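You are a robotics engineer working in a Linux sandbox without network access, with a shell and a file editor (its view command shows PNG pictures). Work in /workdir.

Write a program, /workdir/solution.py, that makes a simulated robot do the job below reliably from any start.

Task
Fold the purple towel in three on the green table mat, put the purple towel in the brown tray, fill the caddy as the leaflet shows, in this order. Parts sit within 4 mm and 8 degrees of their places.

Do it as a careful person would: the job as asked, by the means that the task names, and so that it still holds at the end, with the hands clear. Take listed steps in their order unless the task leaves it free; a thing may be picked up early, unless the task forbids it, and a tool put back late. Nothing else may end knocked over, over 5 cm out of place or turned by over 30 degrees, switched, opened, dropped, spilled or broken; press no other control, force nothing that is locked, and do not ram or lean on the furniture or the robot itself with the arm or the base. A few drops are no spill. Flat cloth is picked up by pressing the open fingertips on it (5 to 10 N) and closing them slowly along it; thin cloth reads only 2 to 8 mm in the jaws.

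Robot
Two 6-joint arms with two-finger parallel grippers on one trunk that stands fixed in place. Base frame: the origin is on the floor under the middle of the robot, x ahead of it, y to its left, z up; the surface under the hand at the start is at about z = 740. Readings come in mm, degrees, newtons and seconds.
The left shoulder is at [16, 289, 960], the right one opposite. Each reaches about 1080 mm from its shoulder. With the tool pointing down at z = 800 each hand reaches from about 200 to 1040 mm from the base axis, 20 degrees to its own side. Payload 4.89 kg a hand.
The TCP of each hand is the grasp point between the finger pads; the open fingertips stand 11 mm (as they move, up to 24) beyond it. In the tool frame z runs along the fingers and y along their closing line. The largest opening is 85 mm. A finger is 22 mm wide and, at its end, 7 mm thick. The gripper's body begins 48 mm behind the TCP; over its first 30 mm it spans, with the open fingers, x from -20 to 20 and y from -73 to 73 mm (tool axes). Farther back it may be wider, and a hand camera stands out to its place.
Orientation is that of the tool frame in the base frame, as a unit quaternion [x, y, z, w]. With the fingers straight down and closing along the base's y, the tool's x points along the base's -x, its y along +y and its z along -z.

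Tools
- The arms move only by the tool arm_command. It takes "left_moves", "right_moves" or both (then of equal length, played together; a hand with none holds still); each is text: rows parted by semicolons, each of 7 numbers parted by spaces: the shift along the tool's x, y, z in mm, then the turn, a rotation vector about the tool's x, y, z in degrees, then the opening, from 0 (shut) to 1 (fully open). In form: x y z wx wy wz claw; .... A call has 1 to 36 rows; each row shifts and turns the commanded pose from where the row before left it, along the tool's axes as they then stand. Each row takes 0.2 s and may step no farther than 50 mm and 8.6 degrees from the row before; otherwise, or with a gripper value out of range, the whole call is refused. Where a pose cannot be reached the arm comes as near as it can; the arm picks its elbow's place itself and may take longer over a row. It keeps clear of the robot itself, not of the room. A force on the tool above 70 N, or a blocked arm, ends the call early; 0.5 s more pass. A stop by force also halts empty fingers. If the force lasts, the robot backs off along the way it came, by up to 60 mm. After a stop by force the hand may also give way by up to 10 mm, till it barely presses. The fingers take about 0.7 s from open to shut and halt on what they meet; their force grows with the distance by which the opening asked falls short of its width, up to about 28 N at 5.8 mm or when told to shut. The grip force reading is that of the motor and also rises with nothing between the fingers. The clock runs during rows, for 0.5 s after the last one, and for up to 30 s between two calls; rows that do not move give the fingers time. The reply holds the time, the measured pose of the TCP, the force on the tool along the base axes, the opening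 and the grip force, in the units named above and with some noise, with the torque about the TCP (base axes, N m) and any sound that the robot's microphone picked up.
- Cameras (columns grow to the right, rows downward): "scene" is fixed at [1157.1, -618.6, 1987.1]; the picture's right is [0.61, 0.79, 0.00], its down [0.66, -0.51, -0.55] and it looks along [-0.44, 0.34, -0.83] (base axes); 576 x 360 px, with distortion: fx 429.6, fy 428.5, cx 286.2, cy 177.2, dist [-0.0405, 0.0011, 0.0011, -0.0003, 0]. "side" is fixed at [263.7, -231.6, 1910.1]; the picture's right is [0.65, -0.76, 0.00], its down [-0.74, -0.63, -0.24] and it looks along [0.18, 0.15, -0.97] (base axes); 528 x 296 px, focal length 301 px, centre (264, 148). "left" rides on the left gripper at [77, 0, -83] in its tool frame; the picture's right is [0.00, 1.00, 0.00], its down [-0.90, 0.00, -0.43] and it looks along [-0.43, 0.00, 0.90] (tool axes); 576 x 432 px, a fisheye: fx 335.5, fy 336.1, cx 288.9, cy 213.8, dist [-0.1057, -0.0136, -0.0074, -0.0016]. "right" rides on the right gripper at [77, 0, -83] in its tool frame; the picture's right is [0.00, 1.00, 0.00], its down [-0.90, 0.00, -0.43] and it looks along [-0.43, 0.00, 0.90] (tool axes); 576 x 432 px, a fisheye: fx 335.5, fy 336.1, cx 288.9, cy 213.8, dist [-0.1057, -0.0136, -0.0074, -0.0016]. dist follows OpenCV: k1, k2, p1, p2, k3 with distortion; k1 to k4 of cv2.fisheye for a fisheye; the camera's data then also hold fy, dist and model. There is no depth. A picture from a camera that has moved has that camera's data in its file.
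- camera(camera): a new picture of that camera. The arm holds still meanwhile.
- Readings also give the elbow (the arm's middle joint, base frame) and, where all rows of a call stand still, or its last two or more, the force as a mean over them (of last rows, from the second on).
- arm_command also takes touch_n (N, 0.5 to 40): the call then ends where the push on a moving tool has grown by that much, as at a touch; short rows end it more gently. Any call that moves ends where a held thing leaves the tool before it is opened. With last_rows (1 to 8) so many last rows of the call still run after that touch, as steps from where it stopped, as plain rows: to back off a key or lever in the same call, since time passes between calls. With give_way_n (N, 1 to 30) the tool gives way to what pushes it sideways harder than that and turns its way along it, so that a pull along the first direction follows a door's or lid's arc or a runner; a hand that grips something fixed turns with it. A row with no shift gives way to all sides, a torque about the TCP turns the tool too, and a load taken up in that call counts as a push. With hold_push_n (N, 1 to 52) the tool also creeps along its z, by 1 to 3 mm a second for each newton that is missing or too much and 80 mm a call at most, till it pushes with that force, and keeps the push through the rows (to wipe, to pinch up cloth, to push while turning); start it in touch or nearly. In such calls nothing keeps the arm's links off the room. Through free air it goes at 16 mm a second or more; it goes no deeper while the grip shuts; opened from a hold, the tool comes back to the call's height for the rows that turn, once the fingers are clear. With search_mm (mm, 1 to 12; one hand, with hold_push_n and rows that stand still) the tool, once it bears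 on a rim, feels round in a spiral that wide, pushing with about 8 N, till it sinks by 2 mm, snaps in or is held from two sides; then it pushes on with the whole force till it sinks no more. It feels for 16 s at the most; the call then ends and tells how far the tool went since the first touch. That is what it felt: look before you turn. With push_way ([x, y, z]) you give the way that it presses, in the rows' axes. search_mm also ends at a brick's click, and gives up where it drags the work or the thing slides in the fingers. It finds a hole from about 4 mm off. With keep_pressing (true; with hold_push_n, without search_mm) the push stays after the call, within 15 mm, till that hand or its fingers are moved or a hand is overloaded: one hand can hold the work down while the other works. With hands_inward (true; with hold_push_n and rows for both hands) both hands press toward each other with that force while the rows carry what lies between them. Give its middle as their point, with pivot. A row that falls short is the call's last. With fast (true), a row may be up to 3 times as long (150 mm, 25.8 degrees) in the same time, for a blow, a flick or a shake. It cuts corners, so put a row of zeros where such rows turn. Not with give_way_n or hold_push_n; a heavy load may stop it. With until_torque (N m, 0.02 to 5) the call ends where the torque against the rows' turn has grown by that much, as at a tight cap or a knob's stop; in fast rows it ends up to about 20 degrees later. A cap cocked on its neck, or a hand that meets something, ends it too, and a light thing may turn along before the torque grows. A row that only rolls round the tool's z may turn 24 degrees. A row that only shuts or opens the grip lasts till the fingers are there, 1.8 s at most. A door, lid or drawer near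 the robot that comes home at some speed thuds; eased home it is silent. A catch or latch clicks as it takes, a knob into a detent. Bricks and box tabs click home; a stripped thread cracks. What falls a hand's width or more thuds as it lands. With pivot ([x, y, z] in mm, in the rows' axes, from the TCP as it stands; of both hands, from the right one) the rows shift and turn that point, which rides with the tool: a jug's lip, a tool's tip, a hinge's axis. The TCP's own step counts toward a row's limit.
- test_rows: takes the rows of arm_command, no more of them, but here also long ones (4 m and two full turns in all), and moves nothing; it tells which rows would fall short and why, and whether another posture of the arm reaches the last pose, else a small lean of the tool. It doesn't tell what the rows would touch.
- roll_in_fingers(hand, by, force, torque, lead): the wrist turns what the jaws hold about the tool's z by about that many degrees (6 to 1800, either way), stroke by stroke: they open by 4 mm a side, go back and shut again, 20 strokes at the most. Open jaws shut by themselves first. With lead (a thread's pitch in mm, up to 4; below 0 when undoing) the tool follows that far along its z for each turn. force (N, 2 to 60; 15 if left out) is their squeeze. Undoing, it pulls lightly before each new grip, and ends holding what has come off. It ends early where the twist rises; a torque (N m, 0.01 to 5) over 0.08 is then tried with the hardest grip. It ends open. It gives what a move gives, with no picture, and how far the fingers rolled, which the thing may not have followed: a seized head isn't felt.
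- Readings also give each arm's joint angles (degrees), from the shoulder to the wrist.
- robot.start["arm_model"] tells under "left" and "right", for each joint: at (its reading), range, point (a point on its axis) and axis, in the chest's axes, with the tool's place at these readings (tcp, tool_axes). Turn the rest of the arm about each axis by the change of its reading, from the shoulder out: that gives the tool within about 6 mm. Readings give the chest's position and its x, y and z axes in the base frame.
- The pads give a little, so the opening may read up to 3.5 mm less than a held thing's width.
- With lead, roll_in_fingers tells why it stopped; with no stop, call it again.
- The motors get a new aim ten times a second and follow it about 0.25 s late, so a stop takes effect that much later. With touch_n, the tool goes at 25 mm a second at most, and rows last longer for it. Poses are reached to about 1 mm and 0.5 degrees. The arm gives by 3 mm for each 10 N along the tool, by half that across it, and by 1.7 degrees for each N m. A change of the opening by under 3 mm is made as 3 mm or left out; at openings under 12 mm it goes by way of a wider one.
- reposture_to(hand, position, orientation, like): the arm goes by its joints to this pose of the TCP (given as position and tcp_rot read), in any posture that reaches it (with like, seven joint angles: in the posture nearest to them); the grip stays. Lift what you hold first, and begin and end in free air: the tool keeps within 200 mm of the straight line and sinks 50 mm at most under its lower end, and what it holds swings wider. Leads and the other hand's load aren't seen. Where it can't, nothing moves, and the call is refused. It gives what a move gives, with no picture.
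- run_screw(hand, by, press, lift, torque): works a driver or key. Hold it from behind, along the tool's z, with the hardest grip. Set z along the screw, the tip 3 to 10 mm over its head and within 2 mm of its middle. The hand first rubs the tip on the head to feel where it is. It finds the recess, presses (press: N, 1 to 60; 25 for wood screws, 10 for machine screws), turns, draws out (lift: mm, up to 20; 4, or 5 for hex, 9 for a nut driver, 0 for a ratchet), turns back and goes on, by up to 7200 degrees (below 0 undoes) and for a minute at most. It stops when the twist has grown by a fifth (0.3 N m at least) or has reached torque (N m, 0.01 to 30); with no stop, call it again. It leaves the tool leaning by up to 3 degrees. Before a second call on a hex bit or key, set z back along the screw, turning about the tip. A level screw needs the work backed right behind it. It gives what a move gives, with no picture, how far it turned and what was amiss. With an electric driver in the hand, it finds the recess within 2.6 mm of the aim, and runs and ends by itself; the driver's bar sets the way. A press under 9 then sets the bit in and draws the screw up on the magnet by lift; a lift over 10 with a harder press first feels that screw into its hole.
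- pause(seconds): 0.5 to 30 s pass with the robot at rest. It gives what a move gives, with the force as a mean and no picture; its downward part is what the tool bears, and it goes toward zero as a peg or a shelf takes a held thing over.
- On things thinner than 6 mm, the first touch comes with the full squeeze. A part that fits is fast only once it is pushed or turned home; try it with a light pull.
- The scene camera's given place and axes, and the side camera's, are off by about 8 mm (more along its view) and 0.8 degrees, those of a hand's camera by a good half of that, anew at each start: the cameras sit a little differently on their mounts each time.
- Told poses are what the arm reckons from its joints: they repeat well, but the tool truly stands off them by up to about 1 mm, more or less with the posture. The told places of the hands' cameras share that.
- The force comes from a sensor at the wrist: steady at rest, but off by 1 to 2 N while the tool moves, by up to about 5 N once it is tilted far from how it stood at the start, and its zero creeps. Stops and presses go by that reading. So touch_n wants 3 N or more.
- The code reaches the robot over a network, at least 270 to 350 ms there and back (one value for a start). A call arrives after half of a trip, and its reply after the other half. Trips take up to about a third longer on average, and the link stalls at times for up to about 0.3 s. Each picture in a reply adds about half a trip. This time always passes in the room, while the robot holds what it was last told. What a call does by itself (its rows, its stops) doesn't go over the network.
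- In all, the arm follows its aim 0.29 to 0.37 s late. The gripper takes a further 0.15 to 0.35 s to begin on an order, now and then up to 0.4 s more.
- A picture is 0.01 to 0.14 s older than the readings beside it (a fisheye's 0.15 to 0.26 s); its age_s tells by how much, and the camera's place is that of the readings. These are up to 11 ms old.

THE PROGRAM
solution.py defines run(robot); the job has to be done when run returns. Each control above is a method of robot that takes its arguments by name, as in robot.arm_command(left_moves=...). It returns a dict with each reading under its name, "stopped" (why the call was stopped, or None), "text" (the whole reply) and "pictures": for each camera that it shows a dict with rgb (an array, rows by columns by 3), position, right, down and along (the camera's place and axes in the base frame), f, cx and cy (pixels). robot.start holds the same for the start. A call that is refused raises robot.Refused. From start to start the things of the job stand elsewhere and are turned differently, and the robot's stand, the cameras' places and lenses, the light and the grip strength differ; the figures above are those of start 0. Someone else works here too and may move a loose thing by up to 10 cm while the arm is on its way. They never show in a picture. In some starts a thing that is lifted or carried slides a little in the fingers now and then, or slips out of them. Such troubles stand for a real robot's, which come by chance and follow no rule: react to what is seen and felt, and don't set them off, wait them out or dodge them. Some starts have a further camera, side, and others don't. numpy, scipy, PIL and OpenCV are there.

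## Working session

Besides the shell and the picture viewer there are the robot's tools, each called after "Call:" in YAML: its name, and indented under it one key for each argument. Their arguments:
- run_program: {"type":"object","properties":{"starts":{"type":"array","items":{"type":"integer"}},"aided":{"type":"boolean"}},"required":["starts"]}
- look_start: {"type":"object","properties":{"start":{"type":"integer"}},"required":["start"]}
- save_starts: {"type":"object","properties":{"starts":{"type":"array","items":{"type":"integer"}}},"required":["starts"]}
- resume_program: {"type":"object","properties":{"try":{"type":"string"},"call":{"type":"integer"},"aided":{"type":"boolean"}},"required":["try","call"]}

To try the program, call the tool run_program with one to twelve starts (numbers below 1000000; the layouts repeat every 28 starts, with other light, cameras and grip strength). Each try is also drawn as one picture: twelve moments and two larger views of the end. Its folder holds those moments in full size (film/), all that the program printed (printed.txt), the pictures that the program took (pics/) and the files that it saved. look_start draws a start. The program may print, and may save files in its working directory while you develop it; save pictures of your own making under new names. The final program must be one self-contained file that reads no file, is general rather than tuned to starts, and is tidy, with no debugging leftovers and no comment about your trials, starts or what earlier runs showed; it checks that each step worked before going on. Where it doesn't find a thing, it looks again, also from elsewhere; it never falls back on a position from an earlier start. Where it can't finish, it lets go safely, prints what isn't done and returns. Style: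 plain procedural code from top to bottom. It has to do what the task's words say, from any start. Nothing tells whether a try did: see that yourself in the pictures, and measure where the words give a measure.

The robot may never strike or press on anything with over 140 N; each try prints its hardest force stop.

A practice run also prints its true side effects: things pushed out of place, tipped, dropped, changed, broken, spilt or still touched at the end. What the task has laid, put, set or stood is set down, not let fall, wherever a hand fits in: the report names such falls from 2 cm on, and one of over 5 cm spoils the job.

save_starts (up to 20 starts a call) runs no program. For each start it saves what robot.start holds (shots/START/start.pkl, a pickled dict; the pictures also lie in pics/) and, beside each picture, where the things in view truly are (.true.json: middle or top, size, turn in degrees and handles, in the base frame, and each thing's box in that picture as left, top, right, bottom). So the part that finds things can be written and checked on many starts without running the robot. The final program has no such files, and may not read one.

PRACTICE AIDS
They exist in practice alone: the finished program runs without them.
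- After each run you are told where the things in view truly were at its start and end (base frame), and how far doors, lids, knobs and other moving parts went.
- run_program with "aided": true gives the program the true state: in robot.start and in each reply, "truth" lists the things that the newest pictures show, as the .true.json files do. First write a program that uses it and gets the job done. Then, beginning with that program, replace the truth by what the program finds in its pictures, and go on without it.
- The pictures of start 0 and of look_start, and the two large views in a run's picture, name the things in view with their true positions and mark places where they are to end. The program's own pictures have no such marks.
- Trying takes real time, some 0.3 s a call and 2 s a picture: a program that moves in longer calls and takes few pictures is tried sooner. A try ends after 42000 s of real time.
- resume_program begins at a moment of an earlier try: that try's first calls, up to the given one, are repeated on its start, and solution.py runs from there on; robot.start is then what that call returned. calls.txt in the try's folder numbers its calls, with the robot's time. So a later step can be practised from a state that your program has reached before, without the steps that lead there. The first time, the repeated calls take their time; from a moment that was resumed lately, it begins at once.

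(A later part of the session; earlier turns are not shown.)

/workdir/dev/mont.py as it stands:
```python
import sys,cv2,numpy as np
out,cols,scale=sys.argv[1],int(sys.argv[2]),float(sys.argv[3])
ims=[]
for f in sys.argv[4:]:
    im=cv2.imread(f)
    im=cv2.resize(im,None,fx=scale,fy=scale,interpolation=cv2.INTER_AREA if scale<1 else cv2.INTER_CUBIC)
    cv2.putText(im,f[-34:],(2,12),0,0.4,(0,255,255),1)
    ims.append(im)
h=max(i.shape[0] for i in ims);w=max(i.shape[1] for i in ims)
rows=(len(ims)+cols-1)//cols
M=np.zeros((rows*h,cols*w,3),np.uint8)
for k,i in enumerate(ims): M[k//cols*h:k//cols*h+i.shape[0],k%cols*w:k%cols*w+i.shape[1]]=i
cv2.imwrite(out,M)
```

```bash
cd /workdir && cat src/p6_parts*
```

```text
# ---------------------------------------------------------------- room round the gripper

def bodies(*left_out):
    return np.vstack([placed(pose, MODELS[name]["body"]) for name, pose in state["things"].items()
                      if name not in left_out])


def hand_gap(pose, opening, points):
    """The least distance from the gripper to any of these points."""
    boxes = gripper_boxes(opening)
    near = placed(inverse(pose), points[np.linalg.norm(points - pose[0], axis=1) < 190])
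    outside = np.maximum(boxes[:, :1] - near, near - boxes[:, 1:])
    return (np.linalg.norm(outside.clip(0), axis=2) + outside.max(2).clip(None, 0)).min(initial=99)


def gripper_points(pose, opening):
    return placed(pose, np.vstack([grid(*(np.linspace(low, high, int((high - low) / 10) + 2) for low, high in box.T))
                                   for box in gripper_boxes(opening)]))


def height_above_table(pose, opening):
    return pose[0][2] + (gripper_boxes(opening) * pose[1][2]).min(1).sum(1).min() - TABLE


def backed(pose, distance):
    return pose[0] - distance * pose[1][:, 2], pose[1]


def hover(pose):
    """The pose from which the hand comes straight in."""
    return backed(pose, max(70, (CLEAR - pose[0][2]) / -pose[1][2, 2]))


def cheapest(options, hands, left_out, passed=()):
    """Of options (cost, tool pose, width, opening, ...) the best one with room for arm and gripper, and its hand."""
    everything, loose = bodies(*left_out), bodies(*left_out, "board", *passed)
    best, least = (None, None), np.inf
    for option in sorted(options, key=lambda option: option[0]):
        cost, pose, closed, opening = option[:4]
        if cost >= least:
            break
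        for hand in hands:
            room = min(arm_room({hand: station, other(hand): rest_pose(other(hand))})
                       for station in (pose, backed(pose, 70), hover(pose), (at_height(pose[0], CLEAR), pose[1])))
            if room < 0 or height_above_table(pose, closed) < 1 or hand_gap(pose, closed, everything) < 0.5:
                continue
            gap = min(hand_gap(backed(pose, distance), opening, loose) for distance in (0, 35, 70))
            total = cost + 60 * (hand != hands[0]) + 3 * max(0, 14 - gap) + 0.1 * max(0, 20 - room) ** 2
            if gap > 2 and total < least:
                best, least = (hand, option), total
    return best


# ---------------------------------------------------------------- picking up

STRAIGHT = {0: 0, 12: 15, -12: 15, 25: 40, -25: 40}  # leans of the tool, with their costs
ASLANT = {50: 0, 42: 10, 90: 150, -90: 150}  # the first two leave room to turn a flat part by a right angle


def flat_holds(name, pose):
    """Holds on the drainer or soap: (fingertips' place, up, closing line, width, leans)."""
    lengthwise, across, top = pose[1].T * (-1 if posture(pose) == "upturned" else 1)
    upright = posture(pose) == "upright"
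    centre, rise = placed(pose, MODELS[name]["body"].mean(0)), 1 if name == "drainer" and upright else -3.5
    sides = [(across, 52)] if name == "drainer" else [(across, 36), (lengthwise, 56)]
    ups = (top, -top) if name == "soap" and posture(pose) == "tipped" else (top,)
    return [(centre + rise * up, up, sign * y, closed, STRAIGHT if upright else ASLANT)
            for up in ups for y, closed in sides for sign in (1, -1)]


def bottle_holds(pose):
    """Holds on a bottle. One that lies along a wall can only be taken by its two ends."""
    _, across, axis = pose[1].T
    if posture(pose) == "upright":
        return [(placed(pose, 30 * UP), axis, turn(yaw * axis) @ across, 26, STRAIGHT) for yaw in range(0, 360, 15)]
    y = unit(np.cross(UP, axis))
    up, leans = np.cross(axis, y), {50: 0, 42: 10, 25: 160, 0: 150, -25: 160}
    by_sides = [(placed(pose, 32 * UP) - depth * up, up, sign * y, 26,
                 {sign * lean: cost + 5 * (8 - depth) for lean, cost in leans.items()})
                for sign in (1, -1) for depth in (8, 4)]
    by_ends = [(placed(pose, 36 * UP) - 8 * up + aside * y, up, sign * axis, 72,
                {lean: 250 + cost + 3 * abs(aside) for lean, cost in STRAIGHT.items()})
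               for sign in (1, -1) for aside in (0, 6, -6)]
    return by_sides + by_ends


def grasps(name, pose=None):
    """Ways to take a part as it lies, or in another pose: (cost, tool pose, width between the pads, opening)."""
    pose = pose or state["things"][name]
    holds, rolls = (bottle_holds(pose), (0,)) if name in RINGS else (flat_holds(name, pose), (0, 7, -7))
    options = []
    for tips, up, y, closed, leans in holds:
        for (lean, cost), roll in itertools.product(leans.items(), rolls):
            z = turn(lean * y) @ -up
            R = np.c_[np.cross(y, z), y, z] @ turn([roll, 0, 0])
            p = tips + 11 * abs(np.sin(np.radians(lean))) * up - tip_reach(closed) * R[:, 2]
            cost += 0.08 * abs(heading(-R[:, 0]) + 20) + 0.3 * closed + 6 * abs(roll)
            cost += 90 * sum(ramp(angle_between(y, tried), 30, 0) for place, tried in state["failed"][name]
                             if np.linalg.norm(place - pose[0]) < 10)
            options += [(cost + extra, (p, R), closed, min(85, closed + spare))
                        for spare, extra in ((22, 0), (10, 15), (4, 90))]
    return options


def reach_in(name, hand, pose, opening):
    """Come along the fingers to a grasp, if the part still lies there. True if they got round it untouched."""
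    part = state["things"][name]
    depth = tip_reach(opening) - placed(inverse(pose), placed(part, MODELS[name]["body"]))[:, 2].min()
    if travel({hand: (*hover(pose), opening)}) or move({hand: [to(*backed(pose, depth + 22))]}, 16):
        return False
    settle([hand])
    seen, share = fit([picture(hand)], MODELS[name], part, np.eye(6, 2) * 2, (5, 2.5, 1.2))
    log("   last look", share, seen[0] - part[0])  #DEV
    if share < 0.3 or np.linalg.norm(seen[0] - part[0]) > 4 + len(state["failed"][name]):
        return False
    touched = move({hand: [to(*backed(pose, 8)), to(*pose, rows=4)]}, 5, touch_n=5)
    return not touched or (pose[0] - measured(hand)[0]) @ pose[1][:, 2] < 3


def withdraw(hand, opening):
    """Open the fingers that far and draw them straight out."""
    pose = aim(hand)[:2]
    move({hand: [to(opening=opening), to(rows=2), to(*backed(pose, 12), rows=3), to(*hover(pose))]}, 25)


def squared_grip(name, grip):
    """A part's pose in the tool frame once the pads have centred and squared it. The soap's nearer face is its top."""
    R, centre = grip[1], MODELS[name]["body"].mean(0)
    if name in RINGS and abs(R[1, 2]) < 0.7:
        R = turn(swing(R[:, 2], unit(R[:, 2] * (1, 0, 1)))) @ R
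    else:
        side = R[:, abs(R[1]).argmax()]
        R = turn(swing(side, np.array([0, np.sign(side[1]), 0]))) @ R
    if name == "soap" and R[2, 2] > 0:
        R = R @ turn([180, 0, 0])
    return placed(grip, centre) * (1, 0, 1) - R @ centre, R


def close_views(name, hand="left", yaw=-30):
    make_way(hand)
    return look(hand, middle(name), 200, yaw, -30) + look(hand, middle(name), 190, yaw, 8)


def found_again(name, views):
    """Bring a part's pose up to date, wherever it lies by now. True if that is about where it was expected."""
    expected = middle(name)
    if track(views, name):
        return np.linalg.norm(middle(name) - expected) < 25
    search(name, expected)
    return False


def pick(name):
    """Take a part. Returns the hand, the part's pose in its tool frame and its width there; or None."""
    hand, option = cheapest(grasps(name), HANDS, [name])
    log("PICK", name, hand, option and (option[0], option[1][1][:, 2], heading(-option[1][1][:, 0]), option[2:]))  #DEV
    if not hand or not found_again(name, close_views(name, hand, heading(np.cross(option[1][1][:, 1], UP)))):
        return None
    hand, option = cheapest(grasps(name), [hand], [name])
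    if not hand:
        return None
    _, pose, closed, opening = option
    around = reach_in(name, hand, pose, opening)
    if around:
        move({hand: [to(opening=closed + 4, rows=2), to(opening=closed - 9, rows=4), to(rows=3)]})
    if not around or not closed - 5 < width(hand) < closed + 2:
        log("GRASP FAILED", around, width(hand))  #DEV
        state["failed"][name].append((state["things"][name][0], pose[1][:, 1]))
        withdraw(hand, opening)
        return None
    state["held"][hand] = name
    return hand, squared_grip(name, compose(inverse(measured(hand)), state["things"][name])), closed


# ---------------------------------------------------------------- putting down

def homes(name):
    """The poses that the leaflet gives a part, with their costs."""
    caddy = state["things"]["caddy"]
    if name in RINGS:
        return [(0, compose(caddy, (RINGS[name] - SOCKET_DEPTH * UP, turn(yaw * UP)))) for yaw in range(0, 360, 15)]
    return [(0, compose(caddy, (RECESS + 16 * (name == "soap") * UP, turn(yaw * UP)))) for yaw in (0, 180)]


def in_the_way(points):
    return state["lanes"].query(points)[0].min() < 10


def free_spots(name, rest=LEVEL_POSE):
    """Poses with room to park a part, on the board or on the table beside it, with their costs; the best first."""
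    board, body = state["things"]["board"], placed(rest, MODELS[name]["body"])
    neighbours, radius = cKDTree(bodies(name, "board")[:, :2]), np.linalg.norm(body[:, :2], axis=1).max()
    envelope = np.vstack([circle(radius + 4, z) for z in (0, body[:, 2].max())])
    spots = []
    for spot in grid(range(-130, 131, 13), range(-156, 157, 13), [0]):
        inside = min(155 - abs(spot[0]), 90 - abs(spot[1]))
        p = placed(board, spot + 8 * UP * (inside > 0))
        room = neighbours.query(p[:2])[0] - radius
        flat = inside > 6 + 0.7 * radius or inside < -8 - radius
        if flat and room > 14 and not in_the_way(p + envelope):
            if min(arm_room({"left": (p + 45 * UP, down(yaw))}) for yaw in (-90, 0)) > 10:
                off_board = (inside < 0) * (12 if p[1] > board[0][1] else 60)
                spots.append((max(0, 45 - room) + 0.03 * np.linalg.norm(p - middle(name)) + off_board, p))
    return [(cost, compose((p, turn(yaw * UP)), rest)) for cost, p in sorted(spots, key=lambda spot: spot[0])[:40]
            for yaw in range(0, 360, 30)]


def handier_spots(name, hand):
    """Poses from which a held part can be righted with a new grip: a bottle lying another way, a flat part on end."""
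    R, body = state["things"][name][1], MODELS[name]["body"]
    if name in RINGS:
        R = turn(-heading(R[:, 2]) * UP) @ R
        R = turn(swing(R[:, 2], np.eye(3)[0])) @ R
    else:
        R = turn(swing(max(circle(1, 0, 4), key=lambda side: aim(hand)[1][:, 2] @ R @ side), -UP))
    spots = free_spots(name, (-at_height(R @ body.mean(0), (body @ R[2]).min()), R))
    handy = ((cost, pose) for cost, pose in spots
             if cheapest([option for option in grasps(name, pose) if option[0] < 100], ["left"], [name])[0])
    return list(itertools.islice(handy, 30))


def parking_place(name, hold):
    return (choose_place(name, *hold, free_spots(name)) or choose_place(name, *hold, handier_spots(name, hold[0]))
            or state["things"][name])


def choose_place(name, hand, grip, closed, targets, passed=()):
    """The best of these poses for a held part, and the opening to let it go with."""
    options = []
    for cost, target in targets:
        pose = compose(target, inverse(grip))
        lean = angle_between(pose[1][:, 2], -UP)
        cost += 0.2 * lean + 0.05 * np.linalg.norm(turn_vector(aim(hand)[1].T @ pose[1]))
        if lean < 53:
            options.append((cost, pose, closed, closed + 10, target))
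    option = cheapest(options, [hand], [name], passed)[1]
    return option and option[4]


def carry(name, hand, grip, goal):
    """Bring a held part to a pose, no higher than it takes to pass over the others. True if it's still held."""
    goals, others, held = {hand: (*goal, aim(hand)[2])}, bodies(name), placed(grip, MODELS[name]["body"])
    tree, squeezed = cKDTree(others), width(hand)
    for floor in np.arange(aim(hand)[0][2] + 25, CLEAR + 60, 10):
        routes = plan_travel(goals, floor)
        if routes and all(tree.query(placed(pose, held))[0].min() > 16 and hand_gap(pose, squeezed, others) > 10
                          and placed(pose, held)[:, 2].min() > TABLE + 22 for pose in routes[hand][1:]):
            break
    return not travel(goals, floor) and width(hand) > squeezed - 3


def seen_in_hand(view, name, tool, grip):
    """The pose of a held part, which may have slid down or turned between the pads."""
    (p, R), (x, y, z), pads = compose(tool, grip), tool[1].T, backed(tool, -12)[0]
    lever = np.radians(np.cross(y, p - pads))
    freedom = np.c_[np.r_[x, 0, 0, 0], np.r_[0.3 * y, 0, 0, 0], np.r_[2 * z, 0, 0, 0], np.r_[2 * lever, 2 * y]]
    guesses = [compose((pads - slid * UP, turn(angle * y)), (p - pads, R))
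               for slid, angle in ((0, 0), (6, 0), (12, 0), (0, 15), (0, -15))]
    fits = [fit([view], MODELS[name], guess, freedom, (5, 3, 1.5, 0.8)) for guess in guesses]
    seen, share = max(fits, key=lambda result: result[1] + 0.15 * (result is fits[0]))
    log("   in hand", share, (seen[0] - p) @ tool[1], turn_vector(seen[1] @ R.T) @ tool[1]); log_found(name, (p, R), "felt"); log_found(name, seen, "seen")  #DEV
    return seen if share > 0.45 and np.linalg.norm(seen[0] - p) > 1.2 else (p, R)


def recheck(name, hand, grip, target, at_home):
    """Look at the part in the fingers and at the caddy under it. Returns grip and target, or None if amiss."""
    settle([hand])
    view, tool, caddy = picture(hand), measured(hand), state["things"]["caddy"]
    note(name, seen_in_hand(view, name, tool, grip))
    if at_home and not caddy_stayed([view], 0.55 - 0.08 * state["doubts"]):
        state["doubts"] += 1
        return None
    target = compose(state["things"]["caddy"], compose(inverse(caddy), target))
    return compose(inverse(tool), state["things"][name]), target


def set_down(name, hand, grip, closed, target, at_home):
    """Lower the held part till it bears on its place, feeling for the seat if it lands on a rim, and let go."""
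    pose = compose(target, inverse(grip))
    normal = state["things"]["caddy"][1][:, 2] if at_home else UP
    rim = at_home * (SOCKET_DEPTH if name in RINGS else 4.5 * (name == "drainer"))
    move({hand: [to(pose[0] + (rim + 7) * normal, pose[1], rows=2), to(rows=2)]}, 14)
    touched = move({hand: [to(pose[0] - (3 if at_home else 9) * normal)]}, 2, touch_n=4)
    high = (measured(hand)[0] - pose[0]) @ normal
    log("   set down", bool(touched), high)  #DEV
    if touched and rim and high > 0.6 * rim:
        move({hand: [to(rows=3)]}, hold_push_n=6, search_mm=4, push_way=list(-normal @ pose[1]))
        log("   searched", (measured(hand)[0] - pose[0]))  #DEV
    state["things"][name] = compose(measured(hand), grip)
    move({hand: [to(measured(hand)[0] + 0.2 * normal)]})
    withdraw(hand, closed + (3.5 if at_home and name == "drainer" else 10))
    state["held"][hand] = None


def deliver(name, hold, to_home):
    """Bring a held part home or to a free spot. True if it was set down in the caddy.

    A part that is not upright is first righted on a free spot.
    """
    hand, grip, closed = hold
    ready = to_home and posture(state["things"][name]) == "upright"
    target = ready and choose_place(name, *hold, homes(name), ("caddy", "drainer"))
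    for at_home in (True, False)[not target:]:
        target = target if at_home else parking_place(name, hold)
        pose = compose(target, inverse(grip))
        log("PLACE", name, at_home, target[0], pose[1][:, 2], heading(-pose[1][:, 0]))  #DEV
        if not carry(name, hand, grip, (pose[0] + 28 * UP, pose[1])):
            break
        checked = recheck(name, hand, grip, target, at_home)
        if checked:
            set_down(name, hand, checked[0], closed, checked[1], at_home)
            return at_home
    log("CARRY FAILED")  #DEV
    state["things"][name] = compose(measured(hand), grip)
    let_go(hand)
    return False


def shift_part(name, to_home):
    """One attempt to move a part. True if it was set down in the caddy; if parked or lost, see where it lies now."""
    hold = pick(name)
    if not hold:
        return False
    if deliver(name, hold, to_home):
        return True
    found_again(name, close_views(name, hold[0]))
    return False


def let_go(hand):
    """Set down whatever the hand holds, open it and raise it."""
    if state["held"][hand] and width(hand) > aim(hand)[2] + 2:
        move({hand: [to(at_height(aim(hand)[0], TABLE + 20))]}, 4, touch_n=5)
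    withdraw(hand, min(85, width(hand) + 16))
    state["held"][hand] = None


def can_take(name):
    return bool(cheapest(grasps(name), HANDS, [name])[0])


def first_to_move(name):
    """A part itself if it can be taken as it lies, or else the loose neighbour that is most in the hand's way."""
    if not can_take(name):
        found_again(name, close_views(name))
    if can_take(name):
        return name
    loose = [part for part in PARTS if part in state["things"] and part not in {name, *state["home"]}]
    option = cheapest(grasps(name), HANDS, [name, *loose])[1]
    part = None
    if option:
        lane = np.vstack([gripper_points(backed(option[1], distance), option[3]) for distance in (0, 70)])
        state["lanes"] = cKDTree(np.vstack([state["lanes"].data, lane]))
        loose.sort(key=lambda part: np.linalg.norm(lane - middle(part), axis=1).min())
        part = next(filter(can_take, loose), None)
    require(part, f"no hand gets round the {TITLES.get(name, name)}")
    return part


def clear(lanes):
    """Park the parts that lie at these points, the tall ones first."""
    state["lanes"] = cKDTree(lanes)
    for _ in range(12):
        names = [name for name in reversed(PARTS) if name in state["things"]
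                 and in_the_way(placed(state["things"][name], MODELS[name]["body"]))]
        log("CLEAR", names)  #DEV
        if not names:
            return
        shift_part(first_to_move(max(names, key=lambda name: middle(name)[2])), False)
    require(False, "the parts that are in the way could not be put aside")


# ---------------------------------------------------------------- filling the caddy

def is_home(views, name, slack):
    """Whether these views show a part where the leaflet has it, within that slack to the side."""
    model, home = MODELS[name], homes(name)[0][1]
    above_rim = dict(model, pieces=model["pieces"][name in RINGS:])
    freedom = np.diag([3, 3, 3, 0.5, 0.5, 0.1] if name in RINGS else [3, 3, 3, 1.5, 1.5, 5])
    seen, share = fit(views, above_rim, home, freedom, (5, 3, 1.5))
    p, R = compose(inverse(home), seen)
    log("   home?", name, share, p, turn_vector(R)); log_found(name, seen, "seated")  #DEV
    sits = share > 0.5 and np.hypot(p[0], p[1]) < slack and abs(p[2]) < 3.5 and np.linalg.norm(turn_vector(R)) < 5
    return sits and note(name, seen)


def fill_caddy():
    """Put in one part after the other, and after each see which of them sit in their places."""
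    see_caddy()
    clear(gripper_points(compose(state["things"]["caddy"], (RECESS + 30 * UP, down())), 62))
    for attempt in range(18):
        name = next(name for name in PARTS if name not in state["home"])
        if name not in state["things"]:
            search(name, middle("board"))
        part = first_to_move(name)
        put_in = shift_part(part, part == name)
        views = see_caddy()
        if put_in:
            slack = min(3.2, 2.4 + 0.12 * attempt)
            if not is_home(views, name, slack):
                true_up_caddy(views)
            hidden = {"drainer"} if "soap" in {name, *state["home"]} else set()
            state["home"] = hidden | {part for part in {name, *state["home"]} - hidden
                                      if is_home(views, part, slack) or is_home(close_views(part), part, slack)}
            if len(state["home"]) == len(PARTS):
                return
    require(False, f"the {TITLES.get(name, name)} does not sit in its place")
```

View /workdir/runs/101_start14290/film.png

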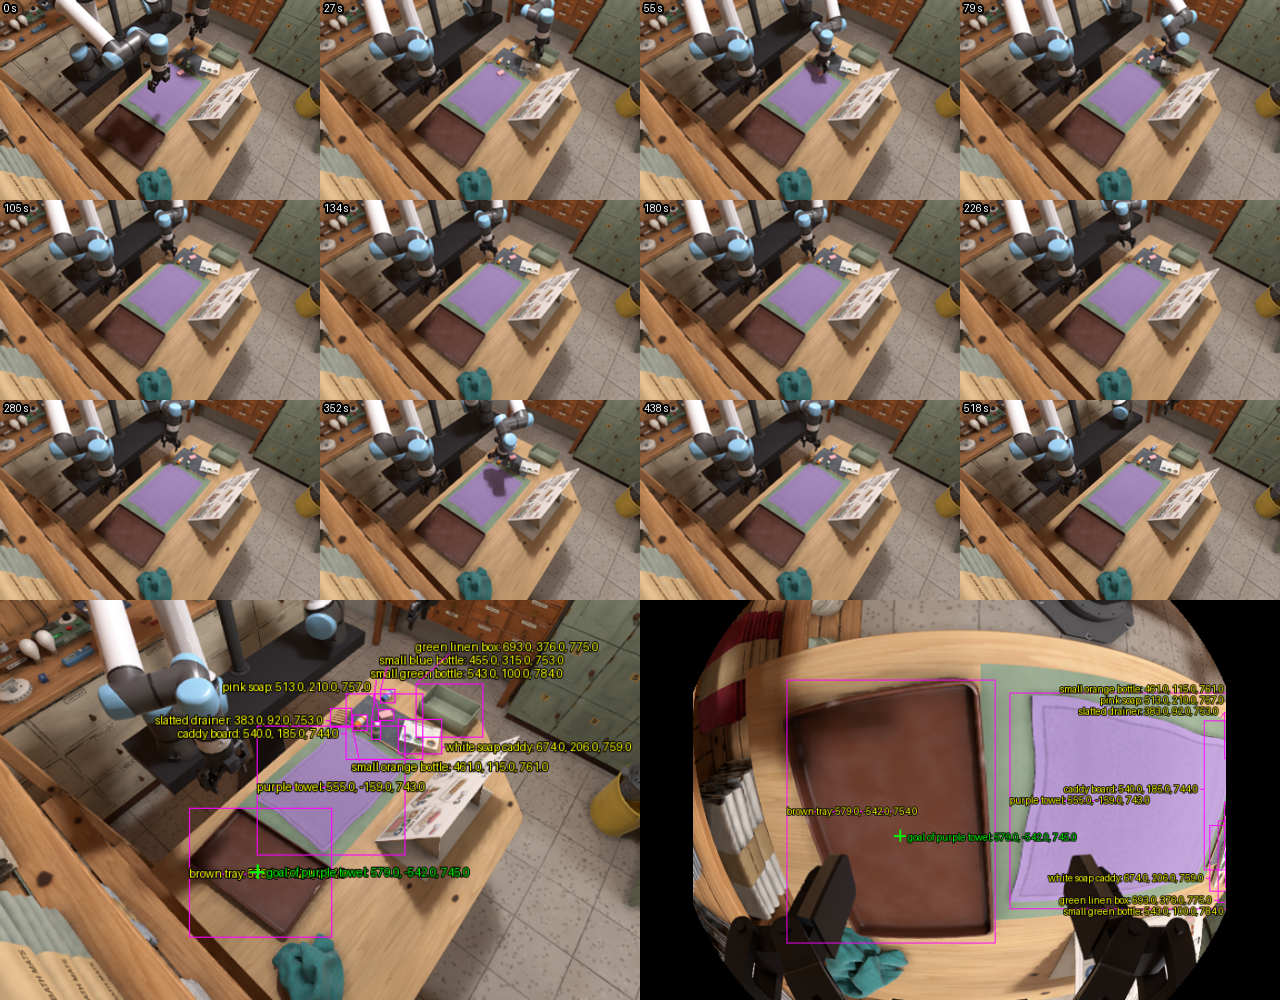

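```bash
cd /workdir && ls runs/101_start14290/pics | grep png | tr '\n' ' '; cat dev/events.py; python3 dev/events.py runs/100_* runs/101_* | cut -c1-600; cat dev/replay.py; cat src/dev.py; cat dev/build.py
```

```text
000_left.png 000_right.png 000_scene.png 000_side.png 004_right.png 006_right.png 010_left.png 013_left.png 015_left.png 018_left.png 020_left.png 024_left.png 026_left.png 029_left.png 034_left.png 040_left.png 050_left.png 052_left.png 055_left.png 057_left.png 062_left.png 069_left.png 078_left.png 080_left.png 083_left.png 085_left.png 090_left.png 099_left.png 101_left.png 104_left.png 106_left.png 111_left.png 119_left.png 122_left.png 124_left.png 126_left.png 131_left.png 137_left.png 145_left.png 147_left.png 149_left.png 152_left.png 156_left.png 162_left.png 170_left.png 172_left.png 174_left.png 177_left.png 181_left.png 187_left.png 194_left.png 197_left.png 199_left.png 201_left.png 205_left.png 211_left.png 219_left.png 221_left.png 223_left.png 225_left.png 229_left.png 237_left.png 239_left.png 241_left.png 244_left.png 248_left.png 254_left.png 261_left.png 263_left.png 265_left.png 268_left.png 272_left.png 277_left.png 285_left.png 287_left.png 289_left.png 291_left.png 295_left.png 301_left.png 308_left.png 310_left.png import sys,glob
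for r in sys.argv[1:]:
    c=[l.split()[3] for l in open(r+'/calls.txt') if len(l.split())>3]
    ev=[i+1 for i in range(1,len(c)) if c[i]=='camera' and c[i-1]=='pause']
    lone=[];i=0;pairs=0
    while i<len(ev):
        if i+1<len(ev) and sum(x=='arm_command' for x in c[ev[i]:ev[i+1]])==3: i+=2;pairs+=1
        else: lone.append((ev[i],''.join(x[0] for x in c[ev[i]-4:ev[i]+8])));i+=1
    print(r,pairs,lone)
runs/100_start11316 7 [(128, 'aapcapaaaapa')]
runs/101_start14000 7 [(96, 'aapcapaaacac')]
runs/101_start14029 6 [(133, 'aapccccccapa'), (212, 'aapccccccapa')]
runs/101_start14058 6 [(81, 'aapcapaaacac'), (112, 'aapcapaaaapa'), (174, 'aapcaacaccac')]
runs/101_start14087 7 [(96, 'aapcapaaacaa'), (107, 'aapcapaaacac'), (139, 'aapcapaaaapa')]
runs/101_start14116 7 []
runs/101_start14145 5 [(42, 'aapcapaaacac'), (73, 'aapcapaaaapa')]
runs/101_start14174 7 []
runs/101_start14203 9 [(106, 'aapcapaaaapa'), (263, 'aapcaaapaaca')]
runs/101_start14232 7 [(180, 'aapcccapaaac')]
runs/101_start14261 7 []
runs/101_start14290 9 [(70, 'aapcaaapaaca'), (87, 'aapcaaapaaca'), (192, 'aapcaaapaaca')]
runs/101_start14319 6 [(84, 'aapcapaaaapa')]
import sys,os,json,glob,importlib.util,numpy as np,cv2
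spec=importlib.util.spec_from_file_location('S',os.environ.get('SOL','/tmp/devsol.py')); S=importlib.util.module_from_spec(spec); spec.loader.exec_module(S)
def log(*a):
    with np.printoptions(precision=1,suppress=True,linewidth=250): print(*[round(float(v),2) if isinstance(v,(float,np.floating)) else v for v in a])
S.log=log; S.log_view=lambda *a:None
globals().update({k:v for k,v in vars(S).items() if not k.startswith('__')})
def pic(d,n):
    j=json.load(open('%s/pics/%03d_left.json'%(d,n))); j={k:(np.array(v) if k in('position','right','down','along') else v) for k,v in j.items()}
    j['rgb']=cv2.imread('%s/pics/%03d_left.png'%(d,n))[...,::-1].copy()
    C=np.c_[j['right'],j['down'],j['along']]; a=np.radians(25.5)
    R=Rotation.from_matrix(C@np.c_[[0,1,0],[-np.cos(a),0,-np.sin(a)],[-np.sin(a),0,np.cos(a)]].T)
    state['reply']={'left_position':j['position']-R.as_matrix()@(77,0,-83),'left_tcp_rot':R.as_quat(),'left_width':85.1}
    return j
def start(d):
    state.update(things={},home=set(),doubts=0,failed={n:[] for n in PARTS},base={'left':np.array([60,420,960.]),'right':np.array([60,-420,960.])},mount={h:np.zeros(6) for h in HANDS},gains={'left':white_balance(pic(d,0)['rgb'])})
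    state['mount proof']={'left':0.5}; state['table end']=-700
def view(d,n):
    s=pic(d,n)
    if state['mount proof']['left']<0.79: calibrate('left',s)
    return make_view(s,'left')
def log(*a):
    with np.printoptions(precision=1, suppress=True, linewidth=250):
        with open('log.txt', 'a') as f: print(*[round(float(v), 2) if isinstance(v, (float, np.floating)) else v for v in a], file=f)
def log_move(pieces, options, why):
    r = state['reply']
    extra = [l[:150] for l in r['text'].split('\n') if not l.startswith(('left_', 'right_', 'chest', 'time', 'left joints', 'right joints', 'stopped', 'stops so', 'hardest'))]
    log('   t=%.1f' % r['time_s'], *[x for h in pieces for x in (h[0], measured(h)[0], 'e', measured(h)[0] - aim(h)[0], 'F', np.array(r[h + '_wrist_force']), 'w', r[h + '_width'])], options or '', (why or '')[:90], extra or '')
def dev_start(robot):
    s = robot.start
    camera = robot.camera
    def logged_camera(**k):
        reply = camera(**k)
        for t in reply.get('truth', []): TRUTH[t['name']] = t
        return reply
    robot.camera = logged_camera
    if 'left_position' not in s or 'arm_model' not in s:
        s = {**s, **robot.pause(seconds=0.5), 'pictures': s['pictures'], 'arm_model': {'left': {'point': [[60, 420, 0]]}, 'right': {'point': [[60, -420, 0]]}}}
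    return s
TRUTH = {}
SHOTS = []
def log_view(reply, view=None, tag=''):
    import pickle
    for t in reply.get('truth', []): TRUTH[t['name']] = t
    SHOTS.append(1)
    pic = dict(next(iter(reply['pictures'].values())))
    pic['png'] = cv2.imencode('.png', pic.pop('rgb')[..., ::-1])[1]
    h = next(iter(reply['pictures']))
    pickle.dump(dict(pic=pic, cam=h, truth=dict(TRUTH), tag=tag, opening=width(h) if h in HANDS else 0, tool=measured(h) if h in HANDS else None, mount=state['mount'].get(h), things=dict(state['things'])), open('v%03d.pkl' % len(SHOTS), 'wb'))
    log('   view', len(SHOTS), h, tag)
NAMES = dict(caddy='white soap caddy', drainer='slatted drainer', soap='pink soap', orange='small orange bottle', green='small green bottle', blue='small blue bottle', board='caddy board', tray='brown tray', box='green linen box')
MID = dict(caddy=11, drainer=8, soap=9.5, orange=36, green=36, blue=36, board=4, tray=14, box=35)
def log_found(name, pose, tag='found'):
    t = TRUTH.get(NAMES[name])
    if pose is None: return log('   NOT FOUND', name, t and t['centre'])
    c = placed(pose, MID[name] * UP); tilt = angle_between(pose[1][:, 2], UP)
    log('   ' + tag, name, c, 'tilt', tilt, 'yaw', heading(pose[1][:, 0]), *(['ERR', c - t['centre'], 'dtilt', tilt - t['tilt'], 'dyaw', 0 if name in RINGS else (heading(pose[1][:, 0]) - t['yaw'] + 45) % 90 - 45] if t else []))
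def final_report():
    if NAMES['caddy'] in TRUTH:
        c = TRUTH[NAMES['caddy']]
        for n in PARTS:
            t = TRUTH[NAMES[n]]; log('FINAL', n, (np.array(t['centre']) - c['centre']) @ turn(c['yaw'] * UP), 'tilt', t['tilt'], c['tilt'], 'yaw', (t['yaw'] - c['yaw'] + 90) % 180 - 90)
def log_towel(seen=True):
    t = TRUTH.get('purple towel')
    if seen:
        f, size = towel_frame(); log('TOWEL seen', f[0][:2], 'yaw', heading(f[1][:, 0]), size, 'fill', len(cloth()) * 4 / size.prod())
    if t: log('TOWEL true', np.array(t['own_corners']).astype(int).tolist(), 'hull', np.array(t['corners'])[:, :2].astype(int).tolist(), t['top_z'], t['lies_open'])
def swing_over(ways, step): return move(ways, step)
def truth_survey(centre):
    for t in state['robot'].start['truth']: TRUTH.setdefault(t['name'], t)
    for n, N in NAMES.items():
        if N in TRUTH and n != 'tray':
            t = TRUTH[N]; state['things'][n] = (np.array(t['centre']) - MID[n] * UP, turn((t['yaw'] + 90 * (n in ('board', 'box'))) * UP))
def dev_rng():
    return state.setdefault('rng', np.random.default_rng(int(state['robot'].start['pictures']['scene']['position'][0] * 1000) % 100000))
# build.py [final | extra dev file]
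import sys,glob,re
final=sys.argv[1:]==['final']
fs=sorted(glob.glob('/workdir/src/p*.py'))
if not final: fs=fs[:1]+['/workdir/src/dev.py']+fs[1:]+['/workdir/dev/%s.py'%a for a in sys.argv[1:]]
t='\n\n\n'.join(open(f).read().strip('\n') for f in fs)+'\n'
if final: t=''.join(l for l in t.splitlines(True) if '#DEV' not in l)
compile(t,'s','exec'); open('/workdir/solution.py','w').write(t); print(len(t.splitlines()),'lines')
```

```bash
cd /workdir && d=runs/101_start14290/pics; python3 dev/mont.py /tmp/m.png 4 0.75 $d/055_left.png $d/057_left.png $d/062_left.png $d/069_left.png $d/078_left.png $d/080_left.png $d/085_left.png $d/090_left.png $d/106_left.png $d/111_left.png $d/131_left.png $d/137_left.png; cat src/p5_look.py
```

```text
# ---------------------------------------------------------------- looking

def burnt_out(shot):
    return (shot["rgb"][..., 1] > 248).mean()


def picture(hand):
    """A view from a hand's camera. The exposure wavers, so an overexposed picture is taken again."""
    shots = []
    while len(shots) < 6 and all(burnt_out(shot) > 0.1 for shot in shots):
        shots.append(state["robot"].camera(camera=hand)["pictures"][hand])
    shot = min(shots, key=burnt_out)
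    if width(hand) > 84 and state["mount proof"][hand] < 0.79:
        calibrate(hand, shot)
    log_view({"pictures": {hand: shot}}, None, [round(float(burnt_out(s)), 2) for s in shots])  #DEV
    return make_view(shot, hand)


def look(hand, target, distance, yaw, tilt):
    """Picture a target from about this distance, yaw and tilt. Returns a list of that view, or an empty one."""
    changes = sorted(itertools.product(range(-90, 91, 15), range(-40, 41, 10)), key=lambda c: abs(c[0]) + 2 * abs(c[1]))
    for yaw_change, tilt_change in changes:
        R = down(yaw + yaw_change, tilt + tilt_change)
        sight = R @ unit(np.array([-0.22, 0, 1]))
        p = target - distance * sight - R @ (77, 0, -83)
        goal = {hand: (p + sight * max(0, CLEAR - p[2]) / sight[2], R, 85.0)}
        if -46 < tilt + tilt_change < 36 and arm_room({**state["aim"], **goal}) > 5 and plan_travel(goal, CLEAR):
            travel(goal)
            return [picture(hand)]
    return []


def middle(name):
    return placed(state["things"][name], MODELS[name]["body"].mean(0))


def note(name, pose):
    """Remember where a thing was found, if it was."""
    if pose:
        state["things"][name] = pose
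    return bool(pose)


def track(views, name, reach=130):
    """Find a thing again, about where it was last seen."""
    return bool(views) and note(name, detect(views, name, middle(name), (reach, reach), state["things"][name]))


def overview(centre):
    make_way("left")
    return [view for shift, yaw, tilt in (((0, 20, 0), -90, -12), ((-50, 0, 0), 0, -20), ((0, -20, 0), 80, -8))
            for view in look("left", centre + shift, 400, yaw, tilt)]


def search(name, centre):
    """Look for a thing about a place, then farther and farther from it, with either hand."""
    for shift in ((0, 0, 0), (-60, -250, 0), (-60, 200, 0), (0, -500, 0), (0, 450, 0)):
        target = at_height(centre, TABLE) + shift
        hand = min(HANDS, key=lambda h: abs(target[1] + 100 - state["base"][h][1]))
        make_way(hand)
        views = []
        for yaw in (-70, 70, 0):
            views += look(hand, target, 400, yaw, -28)
            if len(views) > (name in PARTS) and note(name, detect(views, name, target, (300, 260))):
                return
    require(False, f"the {TITLES.get(name, name)} was not found")


def caddy_views():
    make_way("left")
    yaws = sorted((-80, 40), key=lambda yaw: abs(yaw - heading(-aim("left")[1][:, 0])))
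    return [view for yaw in yaws for view in look("left", middle("caddy"), 240, yaw, 5)]


def without_parts(view):
    """A view with the parts blanked out."""
    hidden = np.any([silhouette(view, placed(pose, MODELS[name]["body"]))
                     for name, pose in state["things"].items() if name in PARTS], axis=0)
    return dict(view, rgb=np.where(hidden[..., None], np.float32(np.nan), view["rgb"]))


def caddy_stayed(views, proof=0.55):
    """Whether the caddy still stands about where it stood; if so, its place is brought up to date."""
    views, (p, R) = [without_parts(view) for view in views], state["things"]["caddy"]
    whole, freedom = MODELS["whole caddy"], np.diag([2, 2, 0.01, 0.01, 0.01, 1])
    fits = [fit(views, whole, (place, R), freedom, (2.5, 1.5, 1)) for place in (p, *(p + circle(4, 0, 6)))]
    found, share = max(fits, key=lambda result: result[1] + 0.12 * (result is fits[0]))
    log("   caddy again", share, found[0] - state["things"]["caddy"][0]); log_found("caddy", found)  #DEV
    return share > proof and note("caddy", found)


def true_up_caddy(views):
    """Fit the caddy's height and tilt anew: it may stand level on the board or lean over its edge."""
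    views, (p, R) = [without_parts(view) for view in views], state["things"]["caddy"]
    level = at_height(p, TABLE + 8), turn(heading(R[:, 0]) * UP)
    fits = [fit(views, MODELS["whole caddy"], start, np.eye(6) * 8) for start in ((p, R), level)]
    note("caddy", max(fits, key=lambda result: result[1])[0])


def see_caddy():
    """Look at the caddy from two sides, wherever it stands by now. Returns the views."""
    views = caddy_views()
    if views and caddy_stayed(views):
        return views
    if not track(views, "caddy"):
        search("caddy", middle("caddy"))
    views = caddy_views()
    track(views, "caddy", 20)
    return views


def survey(centre):
    """Find the caddy, true up the left camera on its rings, and find the parts and what stands near them."""
    views = overview(centre)
    if not any(note("caddy", detect([view], "caddy", centre, (300, 260))) for view in views):
        search("caddy", centre)
    close = see_caddy()
    true_up_caddy(close + views)
    state["mount proof"]["left"] = 1.0
    note("caddy", fit(close + views, MODELS["caddy"], state["things"]["caddy"], np.eye(6) * 8, tune_mount=True)[0])
    log("mount", state["mount"]["left"].round(2).tolist()); log_found("caddy", state["things"]["caddy"])  #DEV
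    for name in PARTS + ("board",):
        note(name, detect(views, name, centre, (300, 260)))
    if "board" not in state["things"]:
        search("board", centre)
    beyond = at_height(middle("board"), TABLE) + (60, 190, 0)
    for yaw in (-90, -30, 30):
        views = look("left", beyond, 400, yaw, -12)
        if note("box", views and detect(views, "box", beyond, (220, 90))):
            break
    for name in PARTS:
        if name not in state["things"]:
            note(name, views and detect(views, name, beyond, (300, 160)))
```

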